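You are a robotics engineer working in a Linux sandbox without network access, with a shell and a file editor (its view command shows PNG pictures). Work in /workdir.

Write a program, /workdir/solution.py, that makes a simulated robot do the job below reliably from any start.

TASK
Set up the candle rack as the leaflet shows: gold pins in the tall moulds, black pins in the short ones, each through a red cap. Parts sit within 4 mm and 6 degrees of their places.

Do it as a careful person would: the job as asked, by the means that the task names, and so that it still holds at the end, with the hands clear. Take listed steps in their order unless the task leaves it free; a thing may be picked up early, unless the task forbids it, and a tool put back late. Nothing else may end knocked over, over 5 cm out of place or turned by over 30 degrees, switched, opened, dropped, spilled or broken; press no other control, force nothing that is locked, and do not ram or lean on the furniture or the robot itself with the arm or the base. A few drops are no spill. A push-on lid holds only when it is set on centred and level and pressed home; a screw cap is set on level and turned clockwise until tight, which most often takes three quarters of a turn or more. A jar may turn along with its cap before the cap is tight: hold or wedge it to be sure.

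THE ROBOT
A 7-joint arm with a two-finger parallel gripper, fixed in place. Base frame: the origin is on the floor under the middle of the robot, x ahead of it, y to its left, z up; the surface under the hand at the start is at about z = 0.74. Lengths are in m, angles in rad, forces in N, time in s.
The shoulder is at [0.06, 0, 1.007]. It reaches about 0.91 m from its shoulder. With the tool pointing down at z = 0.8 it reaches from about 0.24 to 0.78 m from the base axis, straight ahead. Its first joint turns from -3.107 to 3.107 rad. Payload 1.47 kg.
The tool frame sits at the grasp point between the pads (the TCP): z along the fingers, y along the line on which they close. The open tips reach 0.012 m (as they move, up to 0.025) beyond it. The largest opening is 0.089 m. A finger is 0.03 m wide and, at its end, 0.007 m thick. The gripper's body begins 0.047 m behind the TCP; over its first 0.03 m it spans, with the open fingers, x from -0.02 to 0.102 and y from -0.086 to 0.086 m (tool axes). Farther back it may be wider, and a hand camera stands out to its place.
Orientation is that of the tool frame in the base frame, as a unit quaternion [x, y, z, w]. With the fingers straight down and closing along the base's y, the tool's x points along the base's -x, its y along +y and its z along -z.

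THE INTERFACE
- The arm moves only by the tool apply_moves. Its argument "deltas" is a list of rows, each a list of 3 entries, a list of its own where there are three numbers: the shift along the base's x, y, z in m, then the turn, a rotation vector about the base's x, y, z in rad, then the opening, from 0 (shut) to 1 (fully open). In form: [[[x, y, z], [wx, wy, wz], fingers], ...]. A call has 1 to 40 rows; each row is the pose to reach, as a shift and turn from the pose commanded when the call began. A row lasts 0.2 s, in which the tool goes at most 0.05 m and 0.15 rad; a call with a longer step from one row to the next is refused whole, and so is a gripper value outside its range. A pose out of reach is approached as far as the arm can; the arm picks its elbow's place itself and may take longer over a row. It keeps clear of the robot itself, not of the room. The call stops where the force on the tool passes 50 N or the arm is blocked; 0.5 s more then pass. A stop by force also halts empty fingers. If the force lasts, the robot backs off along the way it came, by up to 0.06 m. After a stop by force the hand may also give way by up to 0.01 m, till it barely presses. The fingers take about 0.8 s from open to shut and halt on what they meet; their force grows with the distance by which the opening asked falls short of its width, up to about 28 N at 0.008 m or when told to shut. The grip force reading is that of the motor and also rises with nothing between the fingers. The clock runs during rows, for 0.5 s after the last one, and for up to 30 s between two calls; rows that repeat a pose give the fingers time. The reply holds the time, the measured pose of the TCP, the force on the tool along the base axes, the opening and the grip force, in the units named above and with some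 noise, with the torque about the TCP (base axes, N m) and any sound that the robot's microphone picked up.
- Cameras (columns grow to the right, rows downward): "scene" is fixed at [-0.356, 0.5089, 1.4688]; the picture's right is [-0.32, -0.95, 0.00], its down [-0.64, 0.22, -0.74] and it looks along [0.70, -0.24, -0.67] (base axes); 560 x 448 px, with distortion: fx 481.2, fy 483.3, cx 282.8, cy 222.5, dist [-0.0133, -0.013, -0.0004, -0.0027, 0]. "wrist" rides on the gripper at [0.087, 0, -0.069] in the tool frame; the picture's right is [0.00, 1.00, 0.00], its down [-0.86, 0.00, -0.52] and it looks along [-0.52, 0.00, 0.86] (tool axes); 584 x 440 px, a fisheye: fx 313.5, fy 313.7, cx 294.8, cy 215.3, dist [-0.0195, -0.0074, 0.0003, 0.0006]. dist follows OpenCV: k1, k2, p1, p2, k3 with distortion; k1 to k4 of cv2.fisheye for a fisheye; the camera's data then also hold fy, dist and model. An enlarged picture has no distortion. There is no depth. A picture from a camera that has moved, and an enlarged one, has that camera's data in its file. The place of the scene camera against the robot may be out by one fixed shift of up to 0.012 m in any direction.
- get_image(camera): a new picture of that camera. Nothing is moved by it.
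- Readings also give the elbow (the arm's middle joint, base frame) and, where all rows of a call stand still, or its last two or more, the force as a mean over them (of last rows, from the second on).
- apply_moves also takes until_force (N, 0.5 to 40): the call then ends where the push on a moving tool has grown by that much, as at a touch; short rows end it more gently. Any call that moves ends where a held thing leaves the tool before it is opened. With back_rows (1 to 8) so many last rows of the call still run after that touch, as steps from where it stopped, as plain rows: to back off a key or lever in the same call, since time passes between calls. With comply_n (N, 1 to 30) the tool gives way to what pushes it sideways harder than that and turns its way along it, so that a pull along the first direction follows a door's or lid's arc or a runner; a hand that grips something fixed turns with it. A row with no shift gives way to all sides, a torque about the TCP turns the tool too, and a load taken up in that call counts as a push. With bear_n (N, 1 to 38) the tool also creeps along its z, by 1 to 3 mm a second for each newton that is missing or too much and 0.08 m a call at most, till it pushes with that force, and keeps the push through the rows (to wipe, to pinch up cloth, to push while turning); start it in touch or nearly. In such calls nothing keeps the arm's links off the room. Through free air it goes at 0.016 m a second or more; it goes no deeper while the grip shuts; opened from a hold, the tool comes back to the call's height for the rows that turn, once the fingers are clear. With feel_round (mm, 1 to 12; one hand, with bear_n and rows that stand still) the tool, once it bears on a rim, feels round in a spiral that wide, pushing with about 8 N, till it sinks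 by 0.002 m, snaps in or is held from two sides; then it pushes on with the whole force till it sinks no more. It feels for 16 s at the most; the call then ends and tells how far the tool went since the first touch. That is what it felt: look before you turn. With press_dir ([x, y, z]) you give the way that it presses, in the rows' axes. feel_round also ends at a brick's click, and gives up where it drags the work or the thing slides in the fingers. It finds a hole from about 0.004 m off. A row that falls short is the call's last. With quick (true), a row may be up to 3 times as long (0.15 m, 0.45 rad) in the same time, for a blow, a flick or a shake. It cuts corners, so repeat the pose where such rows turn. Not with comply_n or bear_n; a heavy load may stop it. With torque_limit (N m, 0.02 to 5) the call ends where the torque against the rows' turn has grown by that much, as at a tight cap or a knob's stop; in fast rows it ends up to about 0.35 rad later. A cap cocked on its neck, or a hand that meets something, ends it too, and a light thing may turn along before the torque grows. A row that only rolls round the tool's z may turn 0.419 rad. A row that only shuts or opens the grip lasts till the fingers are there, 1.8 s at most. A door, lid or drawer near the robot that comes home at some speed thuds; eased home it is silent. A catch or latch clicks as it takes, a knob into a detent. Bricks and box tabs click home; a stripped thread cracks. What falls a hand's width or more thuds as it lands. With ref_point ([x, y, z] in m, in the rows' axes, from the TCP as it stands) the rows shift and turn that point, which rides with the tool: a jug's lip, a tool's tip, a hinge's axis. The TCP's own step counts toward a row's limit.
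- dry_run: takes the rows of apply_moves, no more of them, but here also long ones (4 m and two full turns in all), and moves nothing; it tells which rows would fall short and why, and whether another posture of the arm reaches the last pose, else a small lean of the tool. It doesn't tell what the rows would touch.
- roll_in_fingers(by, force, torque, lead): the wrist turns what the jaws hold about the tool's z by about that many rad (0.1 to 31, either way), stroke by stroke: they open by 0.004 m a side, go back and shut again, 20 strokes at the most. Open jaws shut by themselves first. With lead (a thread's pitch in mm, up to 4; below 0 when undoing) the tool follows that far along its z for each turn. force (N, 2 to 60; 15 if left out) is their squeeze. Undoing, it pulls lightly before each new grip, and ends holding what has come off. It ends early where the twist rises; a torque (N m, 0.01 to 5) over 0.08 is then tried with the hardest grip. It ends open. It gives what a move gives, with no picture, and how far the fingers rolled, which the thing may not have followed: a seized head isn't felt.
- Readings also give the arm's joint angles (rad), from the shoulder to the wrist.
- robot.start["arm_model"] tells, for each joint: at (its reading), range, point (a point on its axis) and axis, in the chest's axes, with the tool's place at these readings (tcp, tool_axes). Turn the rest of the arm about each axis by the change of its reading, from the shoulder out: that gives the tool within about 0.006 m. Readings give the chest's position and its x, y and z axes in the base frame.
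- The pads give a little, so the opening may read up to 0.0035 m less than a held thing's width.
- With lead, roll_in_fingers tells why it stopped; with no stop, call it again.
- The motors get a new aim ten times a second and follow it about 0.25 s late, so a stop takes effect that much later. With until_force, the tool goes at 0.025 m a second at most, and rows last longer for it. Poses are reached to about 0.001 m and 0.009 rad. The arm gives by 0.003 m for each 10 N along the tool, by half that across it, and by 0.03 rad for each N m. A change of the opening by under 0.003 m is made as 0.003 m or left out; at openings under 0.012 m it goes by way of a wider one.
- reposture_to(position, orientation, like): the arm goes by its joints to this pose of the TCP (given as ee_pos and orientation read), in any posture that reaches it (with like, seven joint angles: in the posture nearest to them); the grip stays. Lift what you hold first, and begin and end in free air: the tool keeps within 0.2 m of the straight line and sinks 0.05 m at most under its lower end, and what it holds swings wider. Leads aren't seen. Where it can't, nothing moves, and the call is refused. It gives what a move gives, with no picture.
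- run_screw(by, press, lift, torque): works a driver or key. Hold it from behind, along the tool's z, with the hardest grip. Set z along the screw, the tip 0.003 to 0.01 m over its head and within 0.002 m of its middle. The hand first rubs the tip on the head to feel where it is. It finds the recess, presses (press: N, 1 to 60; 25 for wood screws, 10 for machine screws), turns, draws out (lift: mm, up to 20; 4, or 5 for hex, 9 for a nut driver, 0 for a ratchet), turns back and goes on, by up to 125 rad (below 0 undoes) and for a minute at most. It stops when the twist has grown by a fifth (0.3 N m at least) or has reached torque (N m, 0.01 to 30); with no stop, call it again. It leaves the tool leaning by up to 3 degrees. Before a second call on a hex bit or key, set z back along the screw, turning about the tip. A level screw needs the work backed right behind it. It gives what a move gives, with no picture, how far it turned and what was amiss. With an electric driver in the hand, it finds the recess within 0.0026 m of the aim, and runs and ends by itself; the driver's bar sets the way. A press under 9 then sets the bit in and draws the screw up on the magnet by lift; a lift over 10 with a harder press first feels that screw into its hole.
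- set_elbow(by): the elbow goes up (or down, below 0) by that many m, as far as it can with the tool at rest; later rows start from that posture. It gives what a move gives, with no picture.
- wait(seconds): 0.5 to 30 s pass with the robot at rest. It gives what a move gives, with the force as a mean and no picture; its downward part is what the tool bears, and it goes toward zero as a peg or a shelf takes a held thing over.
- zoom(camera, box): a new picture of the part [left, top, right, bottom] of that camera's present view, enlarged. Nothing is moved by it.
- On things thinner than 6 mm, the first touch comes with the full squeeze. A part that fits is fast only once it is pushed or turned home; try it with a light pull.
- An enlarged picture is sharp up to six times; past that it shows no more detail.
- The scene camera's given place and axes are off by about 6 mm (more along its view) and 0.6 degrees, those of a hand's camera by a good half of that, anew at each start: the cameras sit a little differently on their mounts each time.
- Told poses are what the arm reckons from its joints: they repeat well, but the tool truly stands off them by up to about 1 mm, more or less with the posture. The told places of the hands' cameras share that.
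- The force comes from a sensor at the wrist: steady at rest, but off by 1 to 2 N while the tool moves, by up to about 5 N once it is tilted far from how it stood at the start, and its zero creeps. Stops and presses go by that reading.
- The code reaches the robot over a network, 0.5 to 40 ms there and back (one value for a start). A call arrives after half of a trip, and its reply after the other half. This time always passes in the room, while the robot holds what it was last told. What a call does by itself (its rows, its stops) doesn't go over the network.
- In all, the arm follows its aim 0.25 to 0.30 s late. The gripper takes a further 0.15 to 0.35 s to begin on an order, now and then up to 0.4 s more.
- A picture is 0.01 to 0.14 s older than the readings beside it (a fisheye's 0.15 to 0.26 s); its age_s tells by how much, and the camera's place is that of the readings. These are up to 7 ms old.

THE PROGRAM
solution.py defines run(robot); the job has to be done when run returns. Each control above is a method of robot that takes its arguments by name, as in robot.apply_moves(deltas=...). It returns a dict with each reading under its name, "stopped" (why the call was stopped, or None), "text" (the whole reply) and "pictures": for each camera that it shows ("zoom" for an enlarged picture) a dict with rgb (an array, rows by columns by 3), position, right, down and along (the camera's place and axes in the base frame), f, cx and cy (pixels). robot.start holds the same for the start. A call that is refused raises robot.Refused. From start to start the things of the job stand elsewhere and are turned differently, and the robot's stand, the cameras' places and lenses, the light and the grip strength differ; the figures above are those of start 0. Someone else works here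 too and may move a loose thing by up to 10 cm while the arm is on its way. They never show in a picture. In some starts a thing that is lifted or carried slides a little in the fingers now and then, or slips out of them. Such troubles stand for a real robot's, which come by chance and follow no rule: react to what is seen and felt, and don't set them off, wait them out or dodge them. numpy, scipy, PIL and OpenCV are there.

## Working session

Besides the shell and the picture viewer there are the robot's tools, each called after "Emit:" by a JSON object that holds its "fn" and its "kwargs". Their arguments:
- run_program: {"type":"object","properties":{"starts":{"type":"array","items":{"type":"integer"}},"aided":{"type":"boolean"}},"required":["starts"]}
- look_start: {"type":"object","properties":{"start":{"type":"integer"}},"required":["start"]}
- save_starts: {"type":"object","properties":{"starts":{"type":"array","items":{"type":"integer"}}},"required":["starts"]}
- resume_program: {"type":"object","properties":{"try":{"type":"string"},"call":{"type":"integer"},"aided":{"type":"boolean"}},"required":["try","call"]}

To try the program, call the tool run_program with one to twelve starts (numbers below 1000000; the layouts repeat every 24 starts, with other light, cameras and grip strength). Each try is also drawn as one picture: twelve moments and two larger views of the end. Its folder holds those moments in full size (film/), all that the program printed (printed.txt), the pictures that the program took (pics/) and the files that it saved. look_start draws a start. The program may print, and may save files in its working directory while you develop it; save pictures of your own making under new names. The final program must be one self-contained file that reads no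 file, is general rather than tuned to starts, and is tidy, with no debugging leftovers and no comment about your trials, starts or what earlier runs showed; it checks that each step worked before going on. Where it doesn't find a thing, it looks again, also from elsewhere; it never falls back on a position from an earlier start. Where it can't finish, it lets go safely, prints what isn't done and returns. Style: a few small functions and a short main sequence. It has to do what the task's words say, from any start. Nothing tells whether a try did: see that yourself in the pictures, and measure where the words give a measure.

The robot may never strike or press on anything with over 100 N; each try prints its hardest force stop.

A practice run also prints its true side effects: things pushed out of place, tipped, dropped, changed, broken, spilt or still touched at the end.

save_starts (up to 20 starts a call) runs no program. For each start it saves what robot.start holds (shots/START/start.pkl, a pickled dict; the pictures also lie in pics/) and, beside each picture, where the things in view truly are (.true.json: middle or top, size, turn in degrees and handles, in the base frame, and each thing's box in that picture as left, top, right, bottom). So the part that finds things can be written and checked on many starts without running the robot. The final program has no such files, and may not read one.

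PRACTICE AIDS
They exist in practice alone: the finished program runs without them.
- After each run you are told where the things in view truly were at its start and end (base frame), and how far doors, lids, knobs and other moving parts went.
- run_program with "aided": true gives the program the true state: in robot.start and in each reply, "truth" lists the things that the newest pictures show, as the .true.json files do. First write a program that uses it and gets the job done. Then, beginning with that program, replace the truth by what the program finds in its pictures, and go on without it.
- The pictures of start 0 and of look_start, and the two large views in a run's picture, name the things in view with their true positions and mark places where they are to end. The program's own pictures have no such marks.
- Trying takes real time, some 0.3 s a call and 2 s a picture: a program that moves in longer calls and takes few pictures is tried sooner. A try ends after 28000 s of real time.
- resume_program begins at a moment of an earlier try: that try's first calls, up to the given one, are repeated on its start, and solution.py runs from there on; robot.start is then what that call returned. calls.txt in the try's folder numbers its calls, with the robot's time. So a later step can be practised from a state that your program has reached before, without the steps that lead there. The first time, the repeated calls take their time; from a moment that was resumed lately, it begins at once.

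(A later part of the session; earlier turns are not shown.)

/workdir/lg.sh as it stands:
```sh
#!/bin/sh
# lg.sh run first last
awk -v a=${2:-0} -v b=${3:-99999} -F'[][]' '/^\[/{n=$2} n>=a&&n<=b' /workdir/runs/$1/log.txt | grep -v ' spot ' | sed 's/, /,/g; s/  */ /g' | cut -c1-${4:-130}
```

Emit:
{"fn": "run_program", "kwargs": {"starts": [1,4,7,10]}}

```text
start 1: the program ran to its end; ended at 1106 s after 436 calls; force stops 0; side effects: none; picture: runs/015_start1/film.png
truly, at the start (base frame, m): candle rack middle [0.579, 0.32, 0.775], turned 140.0 degrees; hole plate middle [0.379, 0.171, 0.758], turned -44.0 degrees; tall candle mould middle [0.407, 0.458, 0.795], turned -113.0 degrees; long wick pin middle [0.506, 0.028, 0.805], turned 79.0 degrees; centring cap middle [0.042, 0.48, 0.746], turned -72.0 degrees; tall candle mould middle [0.397, 0.62, 0.795], turned -113.0 degrees; long wick pin middle [0.738, 0.015, 0.805], turned -103.0 degrees; centring cap middle [0.191, 0.418, 0.746], turned 125.0 degrees; tall candle mould middle [0.186, 0.574, 0.795], turned 98.0 degrees; long wick pin middle [0.757, 0.084, 0.805], turned 144.0 degrees; centring cap middle [0.134, 0.357, 0.746], turned -39.0 degrees; short candle mould middle [0.458, 0.54, 0.776], turned 29.0 degrees; short wick pin middle [0.516, 0.197, 0.786], turned -108.0 degrees; centring cap middle [0.63, -0.042, 0.746], turned -43.0 degrees; short candle mould middle [0.245, 0.632, 0.776], turned 83.0 degrees; short wick pin middle [0.817, -0.068, 0.786], turned 129.0 degrees
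truly, at the end (base frame, m): candle rack middle [0.579, 0.32, 0.775], turned 140.0 degrees; hole plate middle [0.579, 0.319, 0.799], turned -40.0 degrees; tall candle mould middle [0.344, 0.528, 0.795], turned -90.0 degrees; long wick pin middle [0.506, 0.028, 0.805], turned 79.0 degrees; centring cap middle [0.042, 0.48, 0.746], turned -72.0 degrees; tall candle mould middle [0.42, 0.699, 0.762], turned 156.0 degrees; centring cap middle [0.191, 0.418, 0.746], turned 125.0 degrees; tall candle mould middle [0.547, 0.396, 0.82], turned 58.0 degrees; centring cap middle [0.134, 0.357, 0.746], turned -39.0 degrees; short candle mould middle [0.464, 0.547, 0.776], turned 17.0 degrees; short wick pin middle [0.516, 0.197, 0.786], turned -108.0 degrees; centring cap middle [0.63, -0.042, 0.746], turned -43.0 degrees; short candle mould middle [0.245, 0.632, 0.776], turned 83.0 degrees; short candle mould middle [0.295, 0.402, 0.776], turned -96.0 degrees; short wick pin middle [0.54, -0.056, 0.786], turned -75.0 degrees; centring cap middle [0.594, 0.095, 0.746], turned 73.0 degrees
[57] dropped tall mould
[116] dropped tall mould
[184] it is not clear which way up the tall mould is
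[205] the arm fell short of its aim
[226] the arm fell short of its aim
[247] the arm fell short of its aim
[268] the arm fell short of its aim
[289] the arm fell short of its aim
[310] the arm fell short of its aim
[331] the arm fell short of its aim
[352] the arm fell short of its aim
[373] the arm fell short of its aim
[394] the arm fell short of its aim
[415] the arm fell short of its aim
[436] the arm fell short of its aim
[436] Not done: a tall mould could not be put in
calls 436 real 634

start 4: the program ran to its end; ended at 1260 s after 502 calls; force stops 0; side effects: none; picture: runs/015_start4/film.png
truly, at the start (base frame, m): candle rack middle [0.56, 0.045, 0.775], turned -93.0 degrees; hole plate middle [0.379, 0.075, 0.758], turned -92.0 degrees; tall candle mould middle [0.67, 0.271, 0.795], turned 25.0 degrees; long wick pin middle [0.687, -0.349, 0.805], turned 34.0 degrees; centring cap middle [0.362, 0.282, 0.746], turned 139.0 degrees; tall candle mould middle [0.694, 0.154, 0.795], turned 105.0 degrees; long wick pin middle [0.5, -0.234, 0.805], turned -55.0 degrees; centring cap middle [0.463, 0.249, 0.746], turned -179.0 degrees; tall candle mould middle [0.344, 0.526, 0.795], turned 142.0 degrees; long wick pin middle [0.331, -0.111, 0.805], turned -65.0 degrees; centring cap middle [0.374, 0.386, 0.746], turned 75.0 degrees; short candle mould middle [0.584, 0.256, 0.776], turned 136.0 degrees; short wick pin middle [0.704, -0.195, 0.786], turned 158.0 degrees; centring cap middle [0.326, -0.199, 0.746], turned 4.0 degrees; short candle mould middle [0.525, 0.436, 0.776], turned 154.0 degrees; short wick pin middle [0.6, -0.17, 0.786], turned -165.0 degrees
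truly, at the end (base frame, m): candle rack middle [0.56, 0.045, 0.775], turned -93.0 degrees; hole plate middle [0.561, 0.046, 0.799], turned -94.0 degrees; tall candle mould middle [0.598, 0.043, 0.82], turned 37.0 degrees; long wick pin middle [0.687, -0.349, 0.805], turned 34.0 degrees; centring cap middle [0.362, 0.282, 0.746], turned 139.0 degrees; tall candle mould middle [0.551, -0.379, 0.795], turned 147.0 degrees; centring cap middle [0.463, 0.249, 0.746], turned -179.0 degrees; tall candle mould middle [0.603, 0.117, 0.82], turned 93.0 degrees; long wick pin middle [0.331, -0.111, 0.805], turned -65.0 degrees; centring cap middle [0.374, 0.386, 0.746], turned 75.0 degrees; short candle mould middle [0.584, 0.256, 0.776], turned 136.0 degrees; short wick pin middle [0.704, -0.195, 0.786], turned 158.0 degrees; centring cap middle [0.326, -0.199, 0.746], turned 4.0 degrees; short candle mould middle [0.525, 0.436, 0.776], turned 154.0 degrees; short wick pin middle [0.6, -0.17, 0.786], turned -165.0 degrees; centring cap middle [0.402, -0.184, 0.746], turned 86.0 degrees
[42] dropped plate
[110] dropped tall mould
[172] the tall mould is not where it was
[184] the arm fell short of its aim
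[229] the tall mould is not where it was
[241] the arm fell short of its aim
[268] it is not clear which way up the tall mould is
[294] it is not clear which way up the tall mould is
[320] it is not clear which way up the tall mould is
[346] it is not clear which way up the tall mould is
[372] it is not clear which way up the tall mould is
[398] it is not clear which way up the tall mould is
[424] it is not clear which way up the tall mould is
[450] it is not clear which way up the tall mould is
[476] it is not clear which way up the tall mould is
[502] it is not clear which way up the tall mould is
[502] Not done: a tall mould could not be put in
calls 502 real 685

start 7: the program ran to its end; ended at 1064 s after 421 calls; force stops 0; side effects: none; picture: runs/015_start7/film.png
truly, at the start (base frame, m): candle rack middle [0.581, 0.012, 0.775], turned 88.0 degrees; hole plate middle [0.381, -0.04, 0.758], turned -90.0 degrees; tall candle mould middle [0.497, 0.187, 0.795], turned -74.0 degrees; long wick pin middle [0.588, -0.447, 0.805], turned -19.0 degrees; centring cap middle [0.402, 0.237, 0.746], turned -122.0 degrees; tall candle mould middle [0.401, 0.146, 0.795], turned -167.0 degrees; long wick pin middle [0.411, -0.227, 0.805], turned -37.0 degrees; centring cap middle [0.541, 0.266, 0.746], turned 101.0 degrees; tall candle mould middle [0.613, 0.199, 0.795], turned -13.0 degrees; long wick pin middle [0.701, -0.155, 0.805], turned -28.0 degrees; centring cap middle [0.414, 0.34, 0.746], turned 175.0 degrees; short candle mould middle [0.608, 0.347, 0.776], turned 33.0 degrees; short wick pin middle [0.405, -0.526, 0.786], turned -133.0 degrees; centring cap middle [0.304, -0.236, 0.746], turned 129.0 degrees; short candle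 mould middle [0.515, 0.376, 0.776], turned 33.0 degrees; short wick pin middle [0.4, -0.308, 0.786], turned 55.0 degrees
truly, at the end (base frame, m): candle rack middle [0.581, 0.012, 0.775], turned 88.0 degrees; hole plate middle [0.582, 0.012, 0.799], turned 88.0 degrees; tall candle mould middle [0.622, 0.084, 0.82], turned -92.0 degrees; centring cap middle [0.397, 0.241, 0.746], turned -121.0 degrees; tall candle mould middle [0.434, 0.214, 0.762], turned 137.0 degrees; long wick pin middle [0.411, -0.227, 0.805], turned -37.0 degrees; centring cap middle [0.541, 0.266, 0.746], turned 101.0 degrees; tall candle mould middle [0.613, 0.199, 0.795], turned -13.0 degrees; centring cap middle [0.414, 0.34, 0.746], turned 175.0 degrees; short candle mould middle [0.608, 0.347, 0.776], turned 33.0 degrees; centring cap middle [0.304, -0.236, 0.746], turned 129.0 degrees; short candle mould middle [0.515, 0.376, 0.776], turned 33.0 degrees; short wick pin middle [0.4, -0.308, 0.786], turned 55.0 degrees; short candle mould middle [0.584, 0.456, 0.776], turned -171.0 degrees; short wick pin middle [0.526, -0.275, 0.786], turned -177.0 degrees; centring cap middle [0.572, -0.207, 0.746], turned 170.0 degrees
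[57] dropped tall mould
[106] it is not clear which way up the tall mould is
[127] the arm fell short of its aim
[148] the arm fell short of its aim
[169] the arm fell short of its aim
[190] the arm fell short of its aim
[211] the arm fell short of its aim
[232] the arm fell short of its aim
[253] the arm fell short of its aim
[274] the arm fell short of its aim
[295] the arm fell short of its aim
[316] the arm fell short of its aim
[337] the arm fell short of its aim
[358] the arm fell short of its aim
[379] the arm fell short of its aim
[400] the arm fell short of its aim
[421] the arm fell short of its aim
[421] Not done: a tall mould could not be put in
calls 421 real 637

start 10: the program ran to its end; ended at 308 s after 113 calls; force stops 0; side effects: wax mould on the floor; picture: runs/015_start10/film.png
truly, at the start (base frame, m): candle rack middle [0.515, 0.334, 0.775], turned -46.0 degrees; hole plate middle [0.383, 0.194, 0.758], turned -36.0 degrees; tall candle mould middle [0.11, 0.329, 0.795], turned 179.0 degrees; long wick pin middle [0.701, 0.208, 0.805], turned 0.0 degrees; centring cap middle [0.255, 0.5, 0.746], turned 85.0 degrees; tall candle mould middle [0.021, 0.442, 0.795], turned -176.0 degrees; long wick pin middle [0.581, 0.109, 0.805], turned 10.0 degrees; centring cap middle [0.352, 0.465, 0.746], turned 36.0 degrees; tall candle mould middle [0.182, 0.374, 0.795], turned 117.0 degrees; long wick pin middle [0.707, -0.019, 0.805], turned 156.0 degrees; centring cap middle [0.209, 0.6, 0.746], turned 104.0 degrees; short candle mould middle [0.2, 0.27, 0.776], turned -56.0 degrees; short wick pin middle [0.673, -0.106, 0.786], turned -44.0 degrees; centring cap middle [0.742, -0.138, 0.746], turned -33.0 degrees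; short candle mould middle [0.297, 0.374, 0.776], turned 124.0 degrees; short wick pin middle [0.839, -0.022, 0.786], turned -112.0 degrees
truly, at the end (base frame, m): candle rack middle [0.515, 0.334, 0.775], turned -46.0 degrees; hole plate middle [0.515, 0.333, 0.799], turned -46.0 degrees; long wick pin middle [0.701, 0.208, 0.805], turned 0.0 degrees; centring cap middle [0.255, 0.5, 0.746], turned 85.0 degrees; tall candle mould middle [0.021, 0.442, 0.795], turned -176.0 degrees; long wick pin middle [0.581, 0.109, 0.805], turned 10.0 degrees; centring cap middle [0.352, 0.465, 0.746], turned 36.0 degrees; tall candle mould middle [0.182, 0.374, 0.795], turned 117.0 degrees; long wick pin middle [0.707, -0.019, 0.805], turned 156.0 degrees; centring cap middle [0.209, 0.6, 0.746], turned 104.0 degrees; short candle mould middle [0.2, 0.27, 0.776], turned -56.0 degrees; short wick pin middle [0.673, -0.106, 0.786], turned -44.0 degrees; centring cap middle [0.742, -0.138, 0.746], turned -33.0 degrees; short candle mould middle [0.297, 0.374, 0.776], turned 124.0 degrees; short wick pin middle [0.839, -0.022, 0.786], turned -112.0 degrees; centring cap middle [0.851, 0.089, 0.746], turned -113.0 degrees
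[62] dropped tall mould
[112] Not done: row 1 steps farther than a row can; nothing moved
calls 112 real 211
```

```bash
cd /workdir; ./lg.sh 015_start1 57 226 170 | grep -v bring; echo; ./lg.sh 015_start7 57 127 170 | grep -v bring; echo; ./lg.sh 015_start10 62 127 170 | grep -v bring
```

```text
[57] PRINT dropped tall mould; looking again
[59] SURVEY
[76] fit L_follow_rack plate q0.83 m2243 d [-2.3,1.5,0.0] [0.0,0.0,-1.3] at [578.2,318.5,797.6] 
[76] strays [[402.0,553.0],[685.0,-144.0]]
[83] fit L_identify tall mould q0.62 m92 d [2.9,5.1,0.3] [5.3,-1.5,-0.0] at [398.1,541.8,759.6] axis [-0.08,1.0,0.03] rival tall mould m61
[83] surveyed; missing [] [('tall mould',1)]
[83] PICK tall mould at [185.9,573.1,794.1] r 0.587
[88] fit L_eye_part tall mould q0.73 m66 d [1.0,0.1,-0.4] [0.0,0.0,0.0] at [186.0,574.1,793.8] rival tall mould m55
[90] lower 35.7 free moved [0.0,-0.5,-35.4] F [-0.1,-0.1,0.2] w 0.058
[91] held twist -2 lean 0 w 0.044 
[95] fit L_measure_grip tall mould q0.68 m54 d [-1.0,-0.1,0.1] [-0.0,0.6,0.0] at [546.0,394.8,872.8] 
[95] fit measure_grip tall mould q0.78 d [-1.0,-0.1,0.0] [-0.0,0.6,0.0] at [545.9,394.8,872.7]
[95] fit eye_seat plate q0.80 d [0.1,0.4,0.7] [0.0,0.0,0.2] at [578.5,318.7,798.3]
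[102] lower 45.1 hit moved [0.7,0.2,-41.0] F [0.1,0.1,0.6] w 0.044
[105] fit is_seated tall mould q0.80 d [1.0,-0.2,-0.0] [0.0,0.0,0.0] at [546.7,395.1,818.8]
[105] PICK tall mould at [391.8,636.3,794.1] r 0.718
[110] fit L_eye_part tall mould q0.70 m60 d [0.6,0.2,-0.3] [0.0,0.0,0.0] at [392.0,636.9,793.8] rival tall mould m55
[112] lower 36.1 free moved [0.5,0.2,-35.5] F [0.0,0.1,0.1] w 0.0584
[113] held twist -2 lean 7 w 0.044 
[115] DROP tall mould at [392.2,635.7,926.8] tilt 6
[116] PRINT dropped tall mould; looking again
[118] SURVEY
[135] fit L_follow_rack plate q0.75 m1844 d [0.4,-1.7,0.0] [0.0,0.0,1.7] at [578.2,318.4,797.6] 
[135] strays [[401.0,553.0],[424.0,709.0]]
[142] fit L_identify tall mould q0.63 m96 d [2.1,-5.4,0.7] [-4.7,-1.4,0.0] at [398.3,541.8,760.3] axis [-0.08,1.0,0.02] rival tall mould m77
[142] strays [[424.0,709.0]]
[150] fit L_identify tall mould q0.61 m76 d [0.6,-4.4,0.4] [-5.5,-0.6,-0.0] at [419.5,698.2,761.1] axis [0.41,0.91,0.01] rival tall mould m59
[150] surveyed; missing [] [('tall mould',1),('tall mould',1)]
[150] PICK tall mould at [398.3,541.8,760.3] axis [-0.08,1.0,0.02] r 0.639
[155] fit L_eye_part tall mould q0.67 m42 d [-0.9,-0.4,-0.0] [-0.4,0.6,-0.0] at [398.3,541.8,760.6] axis [-0.09,1.0,0.01] 
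[157] lower 44.0 free moved [0.3,-0.3,-44.1] F [-0.1,0.3,0.0] w 0.058
[158] held twist 38 lean 0 w 0.0433 to [397.0,532.0] posture 1 twist 122 lean 0
[161] lower 33.0 hit moved [0.7,0.6,-21.8] F [-0.3,-0.1,0.3] w 0.0433
[163] PICK tall mould at [341.7,529.8,761.1] axis [-1.0,-0.03,0.0] r 0.6
[169] fit L_eye_part tall mould q0.57 m23 d [3.1,-1.2,1.3] [0.1,-1.4,0.0] at [340.3,531.0,759.4] axis [-1.0,-0.03,0.02] 
[171] lower 43.9 free moved [0.6,0.1,-43.7] F [0.0,0.2,0.4] w 0.0575
[172] held twist -62 lean 46 w 0.0435 to [342.0,530.0] posture 0 twist -91 lean -42
[175] lower 33.0 hit moved [0.8,0.2,-17.6] F [1.2,1.3,0.6] w 0.0435
[177] PICK tall mould at [341.7,529.8,794.1] r 0.6
[182] fit L_eye_part tall mould q0.67 m48 d [0.4,-2.7,0.3] [0.0,0.0,0.0] at [343.9,528.1,793.8] axis [0.0,0.0,-1.0] rival tall mould m-50
[184] fit L_eye_part tall mould q0.74 m54 d [0.3,-0.1,0.1] [0.0,0.0,0.0] at [344.1,528.3,793.9] rival tall mould m39
[184] PRINT it is not clear which way up the tall mould is; looking again
[186] SURVEY
[203] fit L_follow_rack plate q0.72 m1643 d [0.1,-0.4,0.0] [0.0,0.0,0.0] at [578.0,318.0,797.6] 
[203] strays [[424.0,709.0]]
[205] PRINT the arm fell short of its aim; looking again
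[207] SURVEY
[224] fit L_follow_rack plate q0.73 m1694 d [-0.1,0.1,0.0] [0.0,0.0,0.0] at [578.0,318.2,797.6] 
[224] strays [[423.0,709.0],[721.0,30.0]]
[226] PRINT the arm fell short of its aim; looking again

[57] PRINT dropped tall mould; looking again
[59] SURVEY
[76] fit L_follow_rack plate q0.79 m2350 d [-0.3,-1.2,0.0] [0.0,0.0,-0.1] at [582.2,11.0,797.3] 
[76] strays [[433.0,213.0]]
[83] fit L_identify tall mould q0.54 m61 d [0.1,1.8,0.5] [3.1,0.4,0.0] at [434.5,212.6,760.8] axis [0.68,0.73,-0.01] rival tall mould m35
[83] surveyed; missing [] [('tall mould',1)]
[83] PICK tall mould at [497.4,184.4,794.2] r 0.475
[88] fit L_eye_part tall mould q0.62 m46 d [1.3,1.6,-0.2] [0.0,0.0,0.0] at [497.7,186.4,794.0] rival tall mould m39
[90] lower 36.0 free moved [0.2,0.2,-35.6] F [0.3,0.3,0.1] w 0.0576
[91] held twist 7 lean 0 w 0.0435 
[94] fit L_measure_grip tall mould q0.62 m41 d [-0.3,0.1,-0.0] [0.0,0.4,0.0] at [622.1,83.8,871.4] 
[94] fit measure_grip tall mould q0.66 d [-0.2,0.1,-0.0] [0.0,0.4,0.0] at [622.1,83.8,871.4]
[94] fit eye_seat plate q0.84 d [0.2,0.2,1.2] [0.0,0.0,0.0] at [582.1,11.2,798.5]
[96] lower 45.5 hit moved [0.1,0.3,-41.5] F [0.4,0.4,0.1] w 0.0435
[99] fit is_seated tall mould q0.79 d [0.4,-0.4,-0.2] [0.0,0.0,0.0] at [622.5,83.4,818.8]
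[99] PICK tall mould at [613.2,198.5,794.2] r 0.588
[104] fit L_eye_part tall mould q0.67 m49 d [0.1,0.1,0.3] [0.0,0.0,0.0] at [613.1,198.5,793.9] axis [0.0,0.0,-1.0] rival tall mould m49
[106] fit L_eye_part tall mould q0.63 m48 d [0.4,0.4,-0.4] [0.0,0.0,0.0] at [613.4,199.0,793.5] rival tall mould m45
[106] PRINT it is not clear which way up the tall mould is; looking again
[108] SURVEY
[125] fit L_follow_rack plate q0.68 m1694 d [1.2,-0.9,0.0] [0.0,0.0,0.8] at [583.3,11.9,797.7] 
[125] strays [[437.0,216.0]]
[127] PRINT the arm fell short of its aim; looking again

[62] PRINT dropped tall mould; looking again
[64] SURVEY
[81] fit L_follow_rack plate q0.75 m2011 d [-1.4,0.4,0.0] [0.0,0.0,-1.3] at [514.3,333.2,798.1] 
[81] strays []
[88] fit L_identify tall mould q0.20 m-72 d [1.1,0.8,2.2] [0.7,-0.2,0.0] at [443.3,377.0,823.8] axis [-0.77,-0.63,0.0] rival tall mould m-72
[88] fit L_identify tall mould q0.22 m-68 d [-2.7,-0.7,0.4] [-0.6,0.6,-0.0] at [499.4,317.3,826.7] axis [-0.49,-0.87,-0.01] rival tall mould m-72
[88] fit L_identify tall mould q0.21 m-71 d [1.4,3.6,1.6] [1.4,0.1,0.0] at [551.6,268.9,823.1] axis [-0.66,-0.75,-0.0] rival tall mould m-71
[88] fit L_identify tall mould q0.24 m-59 d [-0.4,2.4,0.4] [1.0,2.0,0.0] at [423.8,353.0,823.1] axis [-0.63,0.78,-0.03] rival tall mould m-71
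[88] fit L_identify tall mould q0.25 m-67 d [-3.2,-4.8,0.9] [-3.4,1.7,0.0] at [504.1,322.0,826.2] axis [0.73,0.69,-0.03] rival tall mould m-68
[88] fit L_identify tall mould q0.25 m-54 d [-2.2,1.0,-0.0] [0.5,0.9,-0.0] at [527.8,243.3,825.9] axis [0.64,-0.77,-0.02] rival tall mould m-62
[109] fit L_follow_rack plate q0.75 m2631 d [-0.1,-0.1,0.0] [0.0,0.0,0.1] at [514.1,333.2,798.1] 
[109] strays [[27.0,716.0],[570.0,471.0],[617.0,420.0]]
[112] PRINT Not done: row 1 steps farther than a row can; nothing moved
```

```bash
cd /workdir; ./lg.sh 015_start4 42 268 170 | grep -v -E 'bring|follow_rack|measure_grip|eye_seat'
```

```text
[42] PRINT dropped plate; looking again
[44] SURVEY
[61] fit L_find_plate plate q0.81 m1739 d [0.2,-3.3,14.0] [-0.0,0.1,1.1] at [379.3,78.0,757.6] 
[61] surveyed; missing [] []
[61] PICK plate at [379.3,78.0,757.6] r 0.329
[66] fit L_eye_part plate q0.94 m313 d [-0.1,1.0,-0.4] [-0.1,0.0,0.1] at [378.3,77.9,757.2] 
[68] lower 25.6 free moved [0.4,0.2,-26.1] F [0.0,-0.2,0.2] w 0.0568
[69] held twist 74 lean 0 w 0.0372 
[78] lower 23.1 hit moved [0.2,0.9,-18.0] F [-0.6,-0.5,0.7] w 0.0372
[81] fit is_seated plate q0.91 d [0.3,-0.8,1.1] [0.0,0.0,-0.0] at [560.4,47.0,798.2]
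[81] PICK tall mould at [343.8,526.8,794.1] r 0.598
[86] fit L_eye_part tall mould q0.70 m61 d [-0.3,0.4,-0.4] [0.0,0.0,0.0] at [343.3,526.8,793.7] rival tall mould m49
[88] lower 36.1 free moved [-0.6,0.7,-36.0] F [0.3,-0.3,0.3] w 0.0576
[89] held twist -2 lean 0 w 0.0436 
[96] lower 45.6 hit moved [0.8,-0.2,-42.0] F [0.2,-0.2,0.1] w 0.0436
[99] fit is_seated tall mould q0.79 d [0.9,-0.3,-0.3] [0.0,0.0,0.0] at [603.2,118.5,818.8]
[99] PICK tall mould at [693.6,154.6,794.1] r 0.652
[104] fit L_eye_part tall mould q0.68 m56 d [-0.1,0.5,-0.2] [0.0,0.0,0.0] at [693.4,155.0,793.9] rival tall mould m46
[106] lower 36.7 free moved [-0.2,-0.3,-37.0] F [0.1,-0.2,0.2] w 0.058
[107] held twist 1 lean 0 w 0.044 
[109] DROP tall mould at [700.0,156.3,910.4] tilt 8
[110] PRINT dropped tall mould; looking again
[112] SURVEY
[129] strays [[729.0,242.0]]
[136] fit L_identify tall mould q0.56 m61 d [1.9,-7.3,-0.2] [-8.2,-1.2,-0.0] at [724.0,241.9,760.4] axis [0.53,0.85,0.02] rival tall mould m48
[136] surveyed; missing [] [('tall mould',1)]
[136] PICK tall mould at [666.3,273.7,794.1] r 0.665
[141] fit L_eye_part tall mould q0.70 m61 d [-0.0,-0.1,-0.1] [0.0,0.0,0.0] at [666.3,273.6,794.0] rival tall mould m52
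[144] lower 36.0 free moved [-0.1,0.8,-35.5] F [0.2,-0.1,0.0] w 0.058
[145] held twist 5 lean 0 w 0.0436 
[150] lower 45.6 hit moved [0.5,-0.5,-41.5] F [-0.5,0.0,0.4] w 0.0436
[153] fit is_seated tall mould q0.81 d [0.1,-0.7,0.1] [0.0,0.0,0.0] at [598.2,44.4,818.7]
[153] PICK tall mould at [724.0,241.9,760.4] axis [0.53,0.85,0.02] r 0.707
[158] fit L_eye_part tall mould q0.61 m38 d [-0.4,-0.4,0.6] [-0.4,0.3,-0.0] at [724.3,242.4,760.4] axis [0.52,0.85,0.02] 
[160] lower 43.9 free moved [-0.7,-0.8,-43.7] F [-0.1,-0.1,0.0] w 0.0584
[161] held twist 38 lean 1 w 0.0436 to [541.0,-436.0] posture 1 twist 120 lean 0
[164] lower 33.0 hit moved [0.7,-0.7,-21.6] F [-0.1,-0.4,-0.4] w 0.0436
[166] PICK tall mould at [548.6,-381.7,761.1] axis [0.14,0.99,0.0] r 0.62
[172] fit L_eye_part tall mould q0.38 m1 d [1.7,-3.6,-0.4] [-1.6,-0.8,0.0] at [550.6,-382.4,760.2] axis [0.11,0.99,0.01] 
[172] PRINT the tall mould is not where it was; looking again
[174] SURVEY
[184] PRINT the arm fell short of its aim; looking again
[186] SURVEY
[203] strays [[553.0,-391.0]]
[211] fit L_identify tall mould q0.72 m145 d [0.0,9.7,1.2] [8.2,-0.2,0.1] at [551.4,-383.0,761.2] axis [0.14,0.99,0.0] rival tall mould m108
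[211] surveyed; missing [] [('tall mould',1)]
[211] PICK tall mould at [551.4,-383.0,761.2] axis [0.14,0.99,0.0] r 0.623
[216] fit L_eye_part tall mould q0.56 m22 d [3.4,-0.8,-0.1] [-0.1,-1.5,0.0] at [552.1,-383.2,759.3] axis [0.14,0.99,0.03] 
[218] lower 43.7 free moved [0.0,-0.1,-43.5] F [-1.0,0.2,-0.3] w 0.058
[219] held twist -61 lean 46 w 0.044 to [549.0,-382.0] posture 0 twist 67 lean -42
[222] lower 33.0 hit moved [0.1,-0.4,-17.5] F [-0.2,-0.8,-0.1] w 0.044
[224] PICK tall mould at [548.6,-381.7,794.1] r 0.62
[229] fit L_eye_part tall mould q0.17 m-34 d [1.1,1.3,0.1] [0.0,0.0,0.0] at [548.7,-380.0,794.0] axis [0.0,-0.0,-1.0] rival tall mould m-44
[229] PRINT the tall mould is not where it was; looking again
[231] SURVEY
[241] PRINT the arm fell short of its aim; looking again
[243] SURVEY
[260] surveyed; missing [] []
[260] PICK tall mould at [551.3,-377.8,794.1] r 0.62
[266] fit L_eye_part tall mould q0.69 m52 d [-0.2,-0.4,0.3] [0.0,0.0,0.0] at [551.1,-378.3,793.8] axis [0.0,-0.0,-1.0] rival tall mould m49
[268] fit L_eye_part tall mould q0.74 m55 d [0.5,-0.3,0.4] [0.0,0.0,0.0] at [551.3,-378.8,794.2] rival tall mould m43
[268] PRINT it is not clear which way up the tall mould is; looking again
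```

```bash
cd /workdir; ls; wc -l src/*; cat src/a_geometry.py
```

```text
dev
lay.py
lg.sh
m.png
m2.png
m3.png
mk.sh
mont.py
old
pics
probelib.py
runs
shots
solution.py
src
start0
  178 src/a_geometry.py
  286 src/b_vision.py
  180 src/c_arm.py
  165 src/d_bench.py
  304 src/e_job.py
   85 src/z_debug.py
 1198 total
"""Sets up the candle rack: plate, moulds, pins and caps, in the order of the leaflet.

Things are found and measured by fitting their edges in pictures of the wrist camera.
A pose is a 4 x 4 matrix; a thing's own frame has its origin in the middle of its underside.
"""
import itertools

import cv2
import numpy as np
from scipy.ndimage import maximum_filter
from scipy.spatial.transform import Rotation

MM = 0.001
DEG = np.pi / 180
UP = np.array([0.0, 0.0, 1.0])
UPRIGHT, LYING, UPSIDE_DOWN = range(3)


class Trouble(Exception):
    """A step did not work out."""


# ---------------------------------------------------------------- geometry

def pose(position=(0, 0, 0), turn=(0, 0, 0)):
    T = np.eye(4)
    T[:3, :3] = cv2.Rodrigues(np.array(turn, float))[0]
    T[:3, 3] = position
    return T


def shifted(T, by):
    return pose(by) @ T


def apply(T, points):
    return np.asarray(points) @ T[:3, :3].T + T[:3, 3]


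def inverse(T):
    return np.linalg.inv(T)


def unit(v):
    return v / (np.linalg.norm(v, axis=-1, keepdims=True) + 1e-12)


def wrap(angle):
    return (angle + np.pi) % (2 * np.pi) - np.pi


def yaw_of(T):
    return np.arctan2(T[1, 0], T[0, 0])


def facing(T, yaw):
    """The pose, or the same half a turn round, whichever is nearer to that yaw."""
    return T if np.cos(yaw_of(T) - yaw) > 0 else T @ pose(turn=np.pi * UP)


def lean_of(T):
    return np.arccos(np.clip(T[2, 2], -1, 1))


def posture_of(T):
    """UPRIGHT, LYING or UPSIDE_DOWN."""
    return round(lean_of(T) / (90 * DEG))


def apart(A, B):
    """Level distance between two poses."""
    return np.linalg.norm(A[:2, 3] - B[:2, 3])


def box(x0, x1, y0, y1, z0, z1):
    return [(x0 + x1) / 2, (y0 + y1) / 2, (z0 + z1) / 2,
            abs(x1 - x0) / 2, abs(y1 - y0) / 2, (z1 - z0) / 2, 0, 0]


def disc(radius, z0, z1, x=0, y=0, hole=False):
    return [x, y, (z0 + z1) / 2, radius, radius, (z1 - z0) / 2, 1, hole]


class Shape:
    """Upright boxes and discs, less holes (given in mm), and the level edges that they have."""

    def __init__(self, *parts):
        parts = np.array(parts, float)
        self.centres, self.halves = parts[:, :3] * MM, parts[:, 3:6] * MM
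        self.round, self.hole = parts[:, 6] > 0, parts[:, 7] > 0
        self.low = (self.centres - self.halves).min(0)
        self.high = (self.centres + self.halves).max(0)
        outlines = [self._outline(k, side) for k in range(len(parts)) for side in (1, -1)]
        self.points, self.normals, self.on_top = (np.concatenate(a) for a in zip(*outlines))

    def _outline(self, k, side):
        a, b, c = self.halves[k]
        if self.round[k]:
            angles = np.linspace(0, 2 * np.pi, int(12 + a / MM * 2), endpoint=False)
            normals = np.stack([np.cos(angles), np.sin(angles), 0 * angles], 1)
            points = a * normals
        else:
            xs, ys = (np.linspace(4 * MM - h, h - 4 * MM, int(2 + h / MM / 3)) for h in (a, b))
            rows = [(x, s * b, 0, 0, s, 0) for s in (1, -1) for x in xs]
            rows += [(s * a, y, 0, s, 0, 0) for s in (1, -1) for y in ys]
            points, normals = np.hsplit(np.array(rows), 2)
        return (points + self.centres[k] + side * c * UP, -normals if self.hole[k] else normals,
                np.full(len(points), side > 0))

    def distance(self, points):
        """Signed distance of points from the surface."""
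        q = np.abs(points[..., None, :] - self.centres)
        e = q - self.halves
        e[..., self.round, 0] = np.hypot(q[..., 0], q[..., 1])[..., self.round] - self.halves[self.round, 0]
        e[..., self.round, 1] = -1
        e[..., self.hole, 2] -= 2 * MM
        d = np.linalg.norm(np.maximum(e, 0), axis=-1) + np.minimum(e.max(-1), 0)
        return np.maximum(d[..., ~self.hole].min(-1), -d[..., self.hole].min(-1, initial=1))

    def skin(self, spacing=7 * MM):
        """Points spread over the surface."""
        clouds = []
        for centre, half, is_round in zip(*(a[~self.hole] for a in (self.centres, self.halves, self.round))):
            grid = np.array(list(itertools.product(*(np.linspace(-1, 1, int(2 + 2 * h / spacing)) for h in half))))
            grid = grid[np.abs(grid).max(1) == 1]
            if is_round:
                grid[:, :2] /= np.maximum(1, np.hypot(grid[:, :1], grid[:, 1:2]))
            clouds.append(centre + grid * half)
        return np.concatenate(clouds)


class Thing:
    def __init__(self, kind, T, shape=None):
        self.kind, self.T, self.shape = kind, T, shape or SHAPES[kind]

    @property
    def middle(self):
        return apply(self.T, (self.shape.low + self.shape.high) / 2)

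    @property
    def top(self):
        return apply(self.T, self.shape.points)[:, 2].max()

    def distance(self, points, within=0.05):
        """Distance of points (base frame) from the thing; exact up to `within`."""
        local = apply(inverse(self.T), points)
        near = ((local > self.shape.low - within) & (local < self.shape.high + within)).all(-1)
        d = np.full(near.shape, float(within))
        d[near] = np.minimum(self.shape.distance(local[near]), within)
        return d


# ---------------------------------------------------------------- the kit and the hand

HOLES = [(x, y) for y in (37, -37) for x in (-74, 0, 74)]
COUNTS = {'plate': 1, 'tall mould': 3, 'short mould': 3, 'gold pin': 3, 'black pin': 3, 'cap': 6}
SHAPES = {
    'rack': Shape(box(-128, 128, -72, 72, 4, 24), box(106, 128, -72, 72, 24, 54), box(-128, -106, -72, 72, 24, 54),
                  disc(3, 54, 71, x=117), disc(3, 54, 71, x=-117)),
    'plate': Shape(box(-128, 128, -70, 70, 0, 9), *(disc(23, 0, 9, x, y, hole=True) for x, y in HOLES),
                   *(disc(4.6, 0, 9, x, hole=True) for x in (117, -117))),
    'tall mould': Shape(disc(22, 0, 110), disc(19, 4, 108.8, hole=True)),
    'short mould': Shape(disc(22, 0, 72), disc(19, 4, 70.8, hole=True)),
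    'gold pin': Shape(disc(18, 0, 3), disc(2, 3, 130)),
    'black pin': Shape(disc(18, 0, 3), disc(2, 3, 92)),
    'cap': Shape(disc(26, 0, 13), disc(19, 9, 13, hole=True), disc(23, 0, 7, hole=True)),
    'trestle': Shape(box(-44, -30, -60, 60, -14, 0), box(30, 44, -60, 60, -14, 0), box(-59, 59, -6, 6, -14, 0)),
    'leaflet': Shape(*(box(-212, 212, 0.5 * z, 200, z, z + 20) for z in range(0, 300, 20))),
    'patch': Shape(disc(90, 0, 40)),
}


def resting(kind, place, heading, posture):
    """The pose of a part that rests with its middle over that place. A lying one points its top along the heading."""
    shape = SHAPES[kind]
    droop = np.arctan2(shape.high[0] - 2 * MM, shape.high[2]) if 'pin' in kind and posture == LYING else 0
    T = pose(place, heading * UP) @ pose(turn=(0, posture * 90 * DEG + droop, 0)) @ pose(-shape.high[2] / 2 * UP)
    return shifted(T, (place[2] - apply(T, shape.points)[:, 2].min()) * UP)
```

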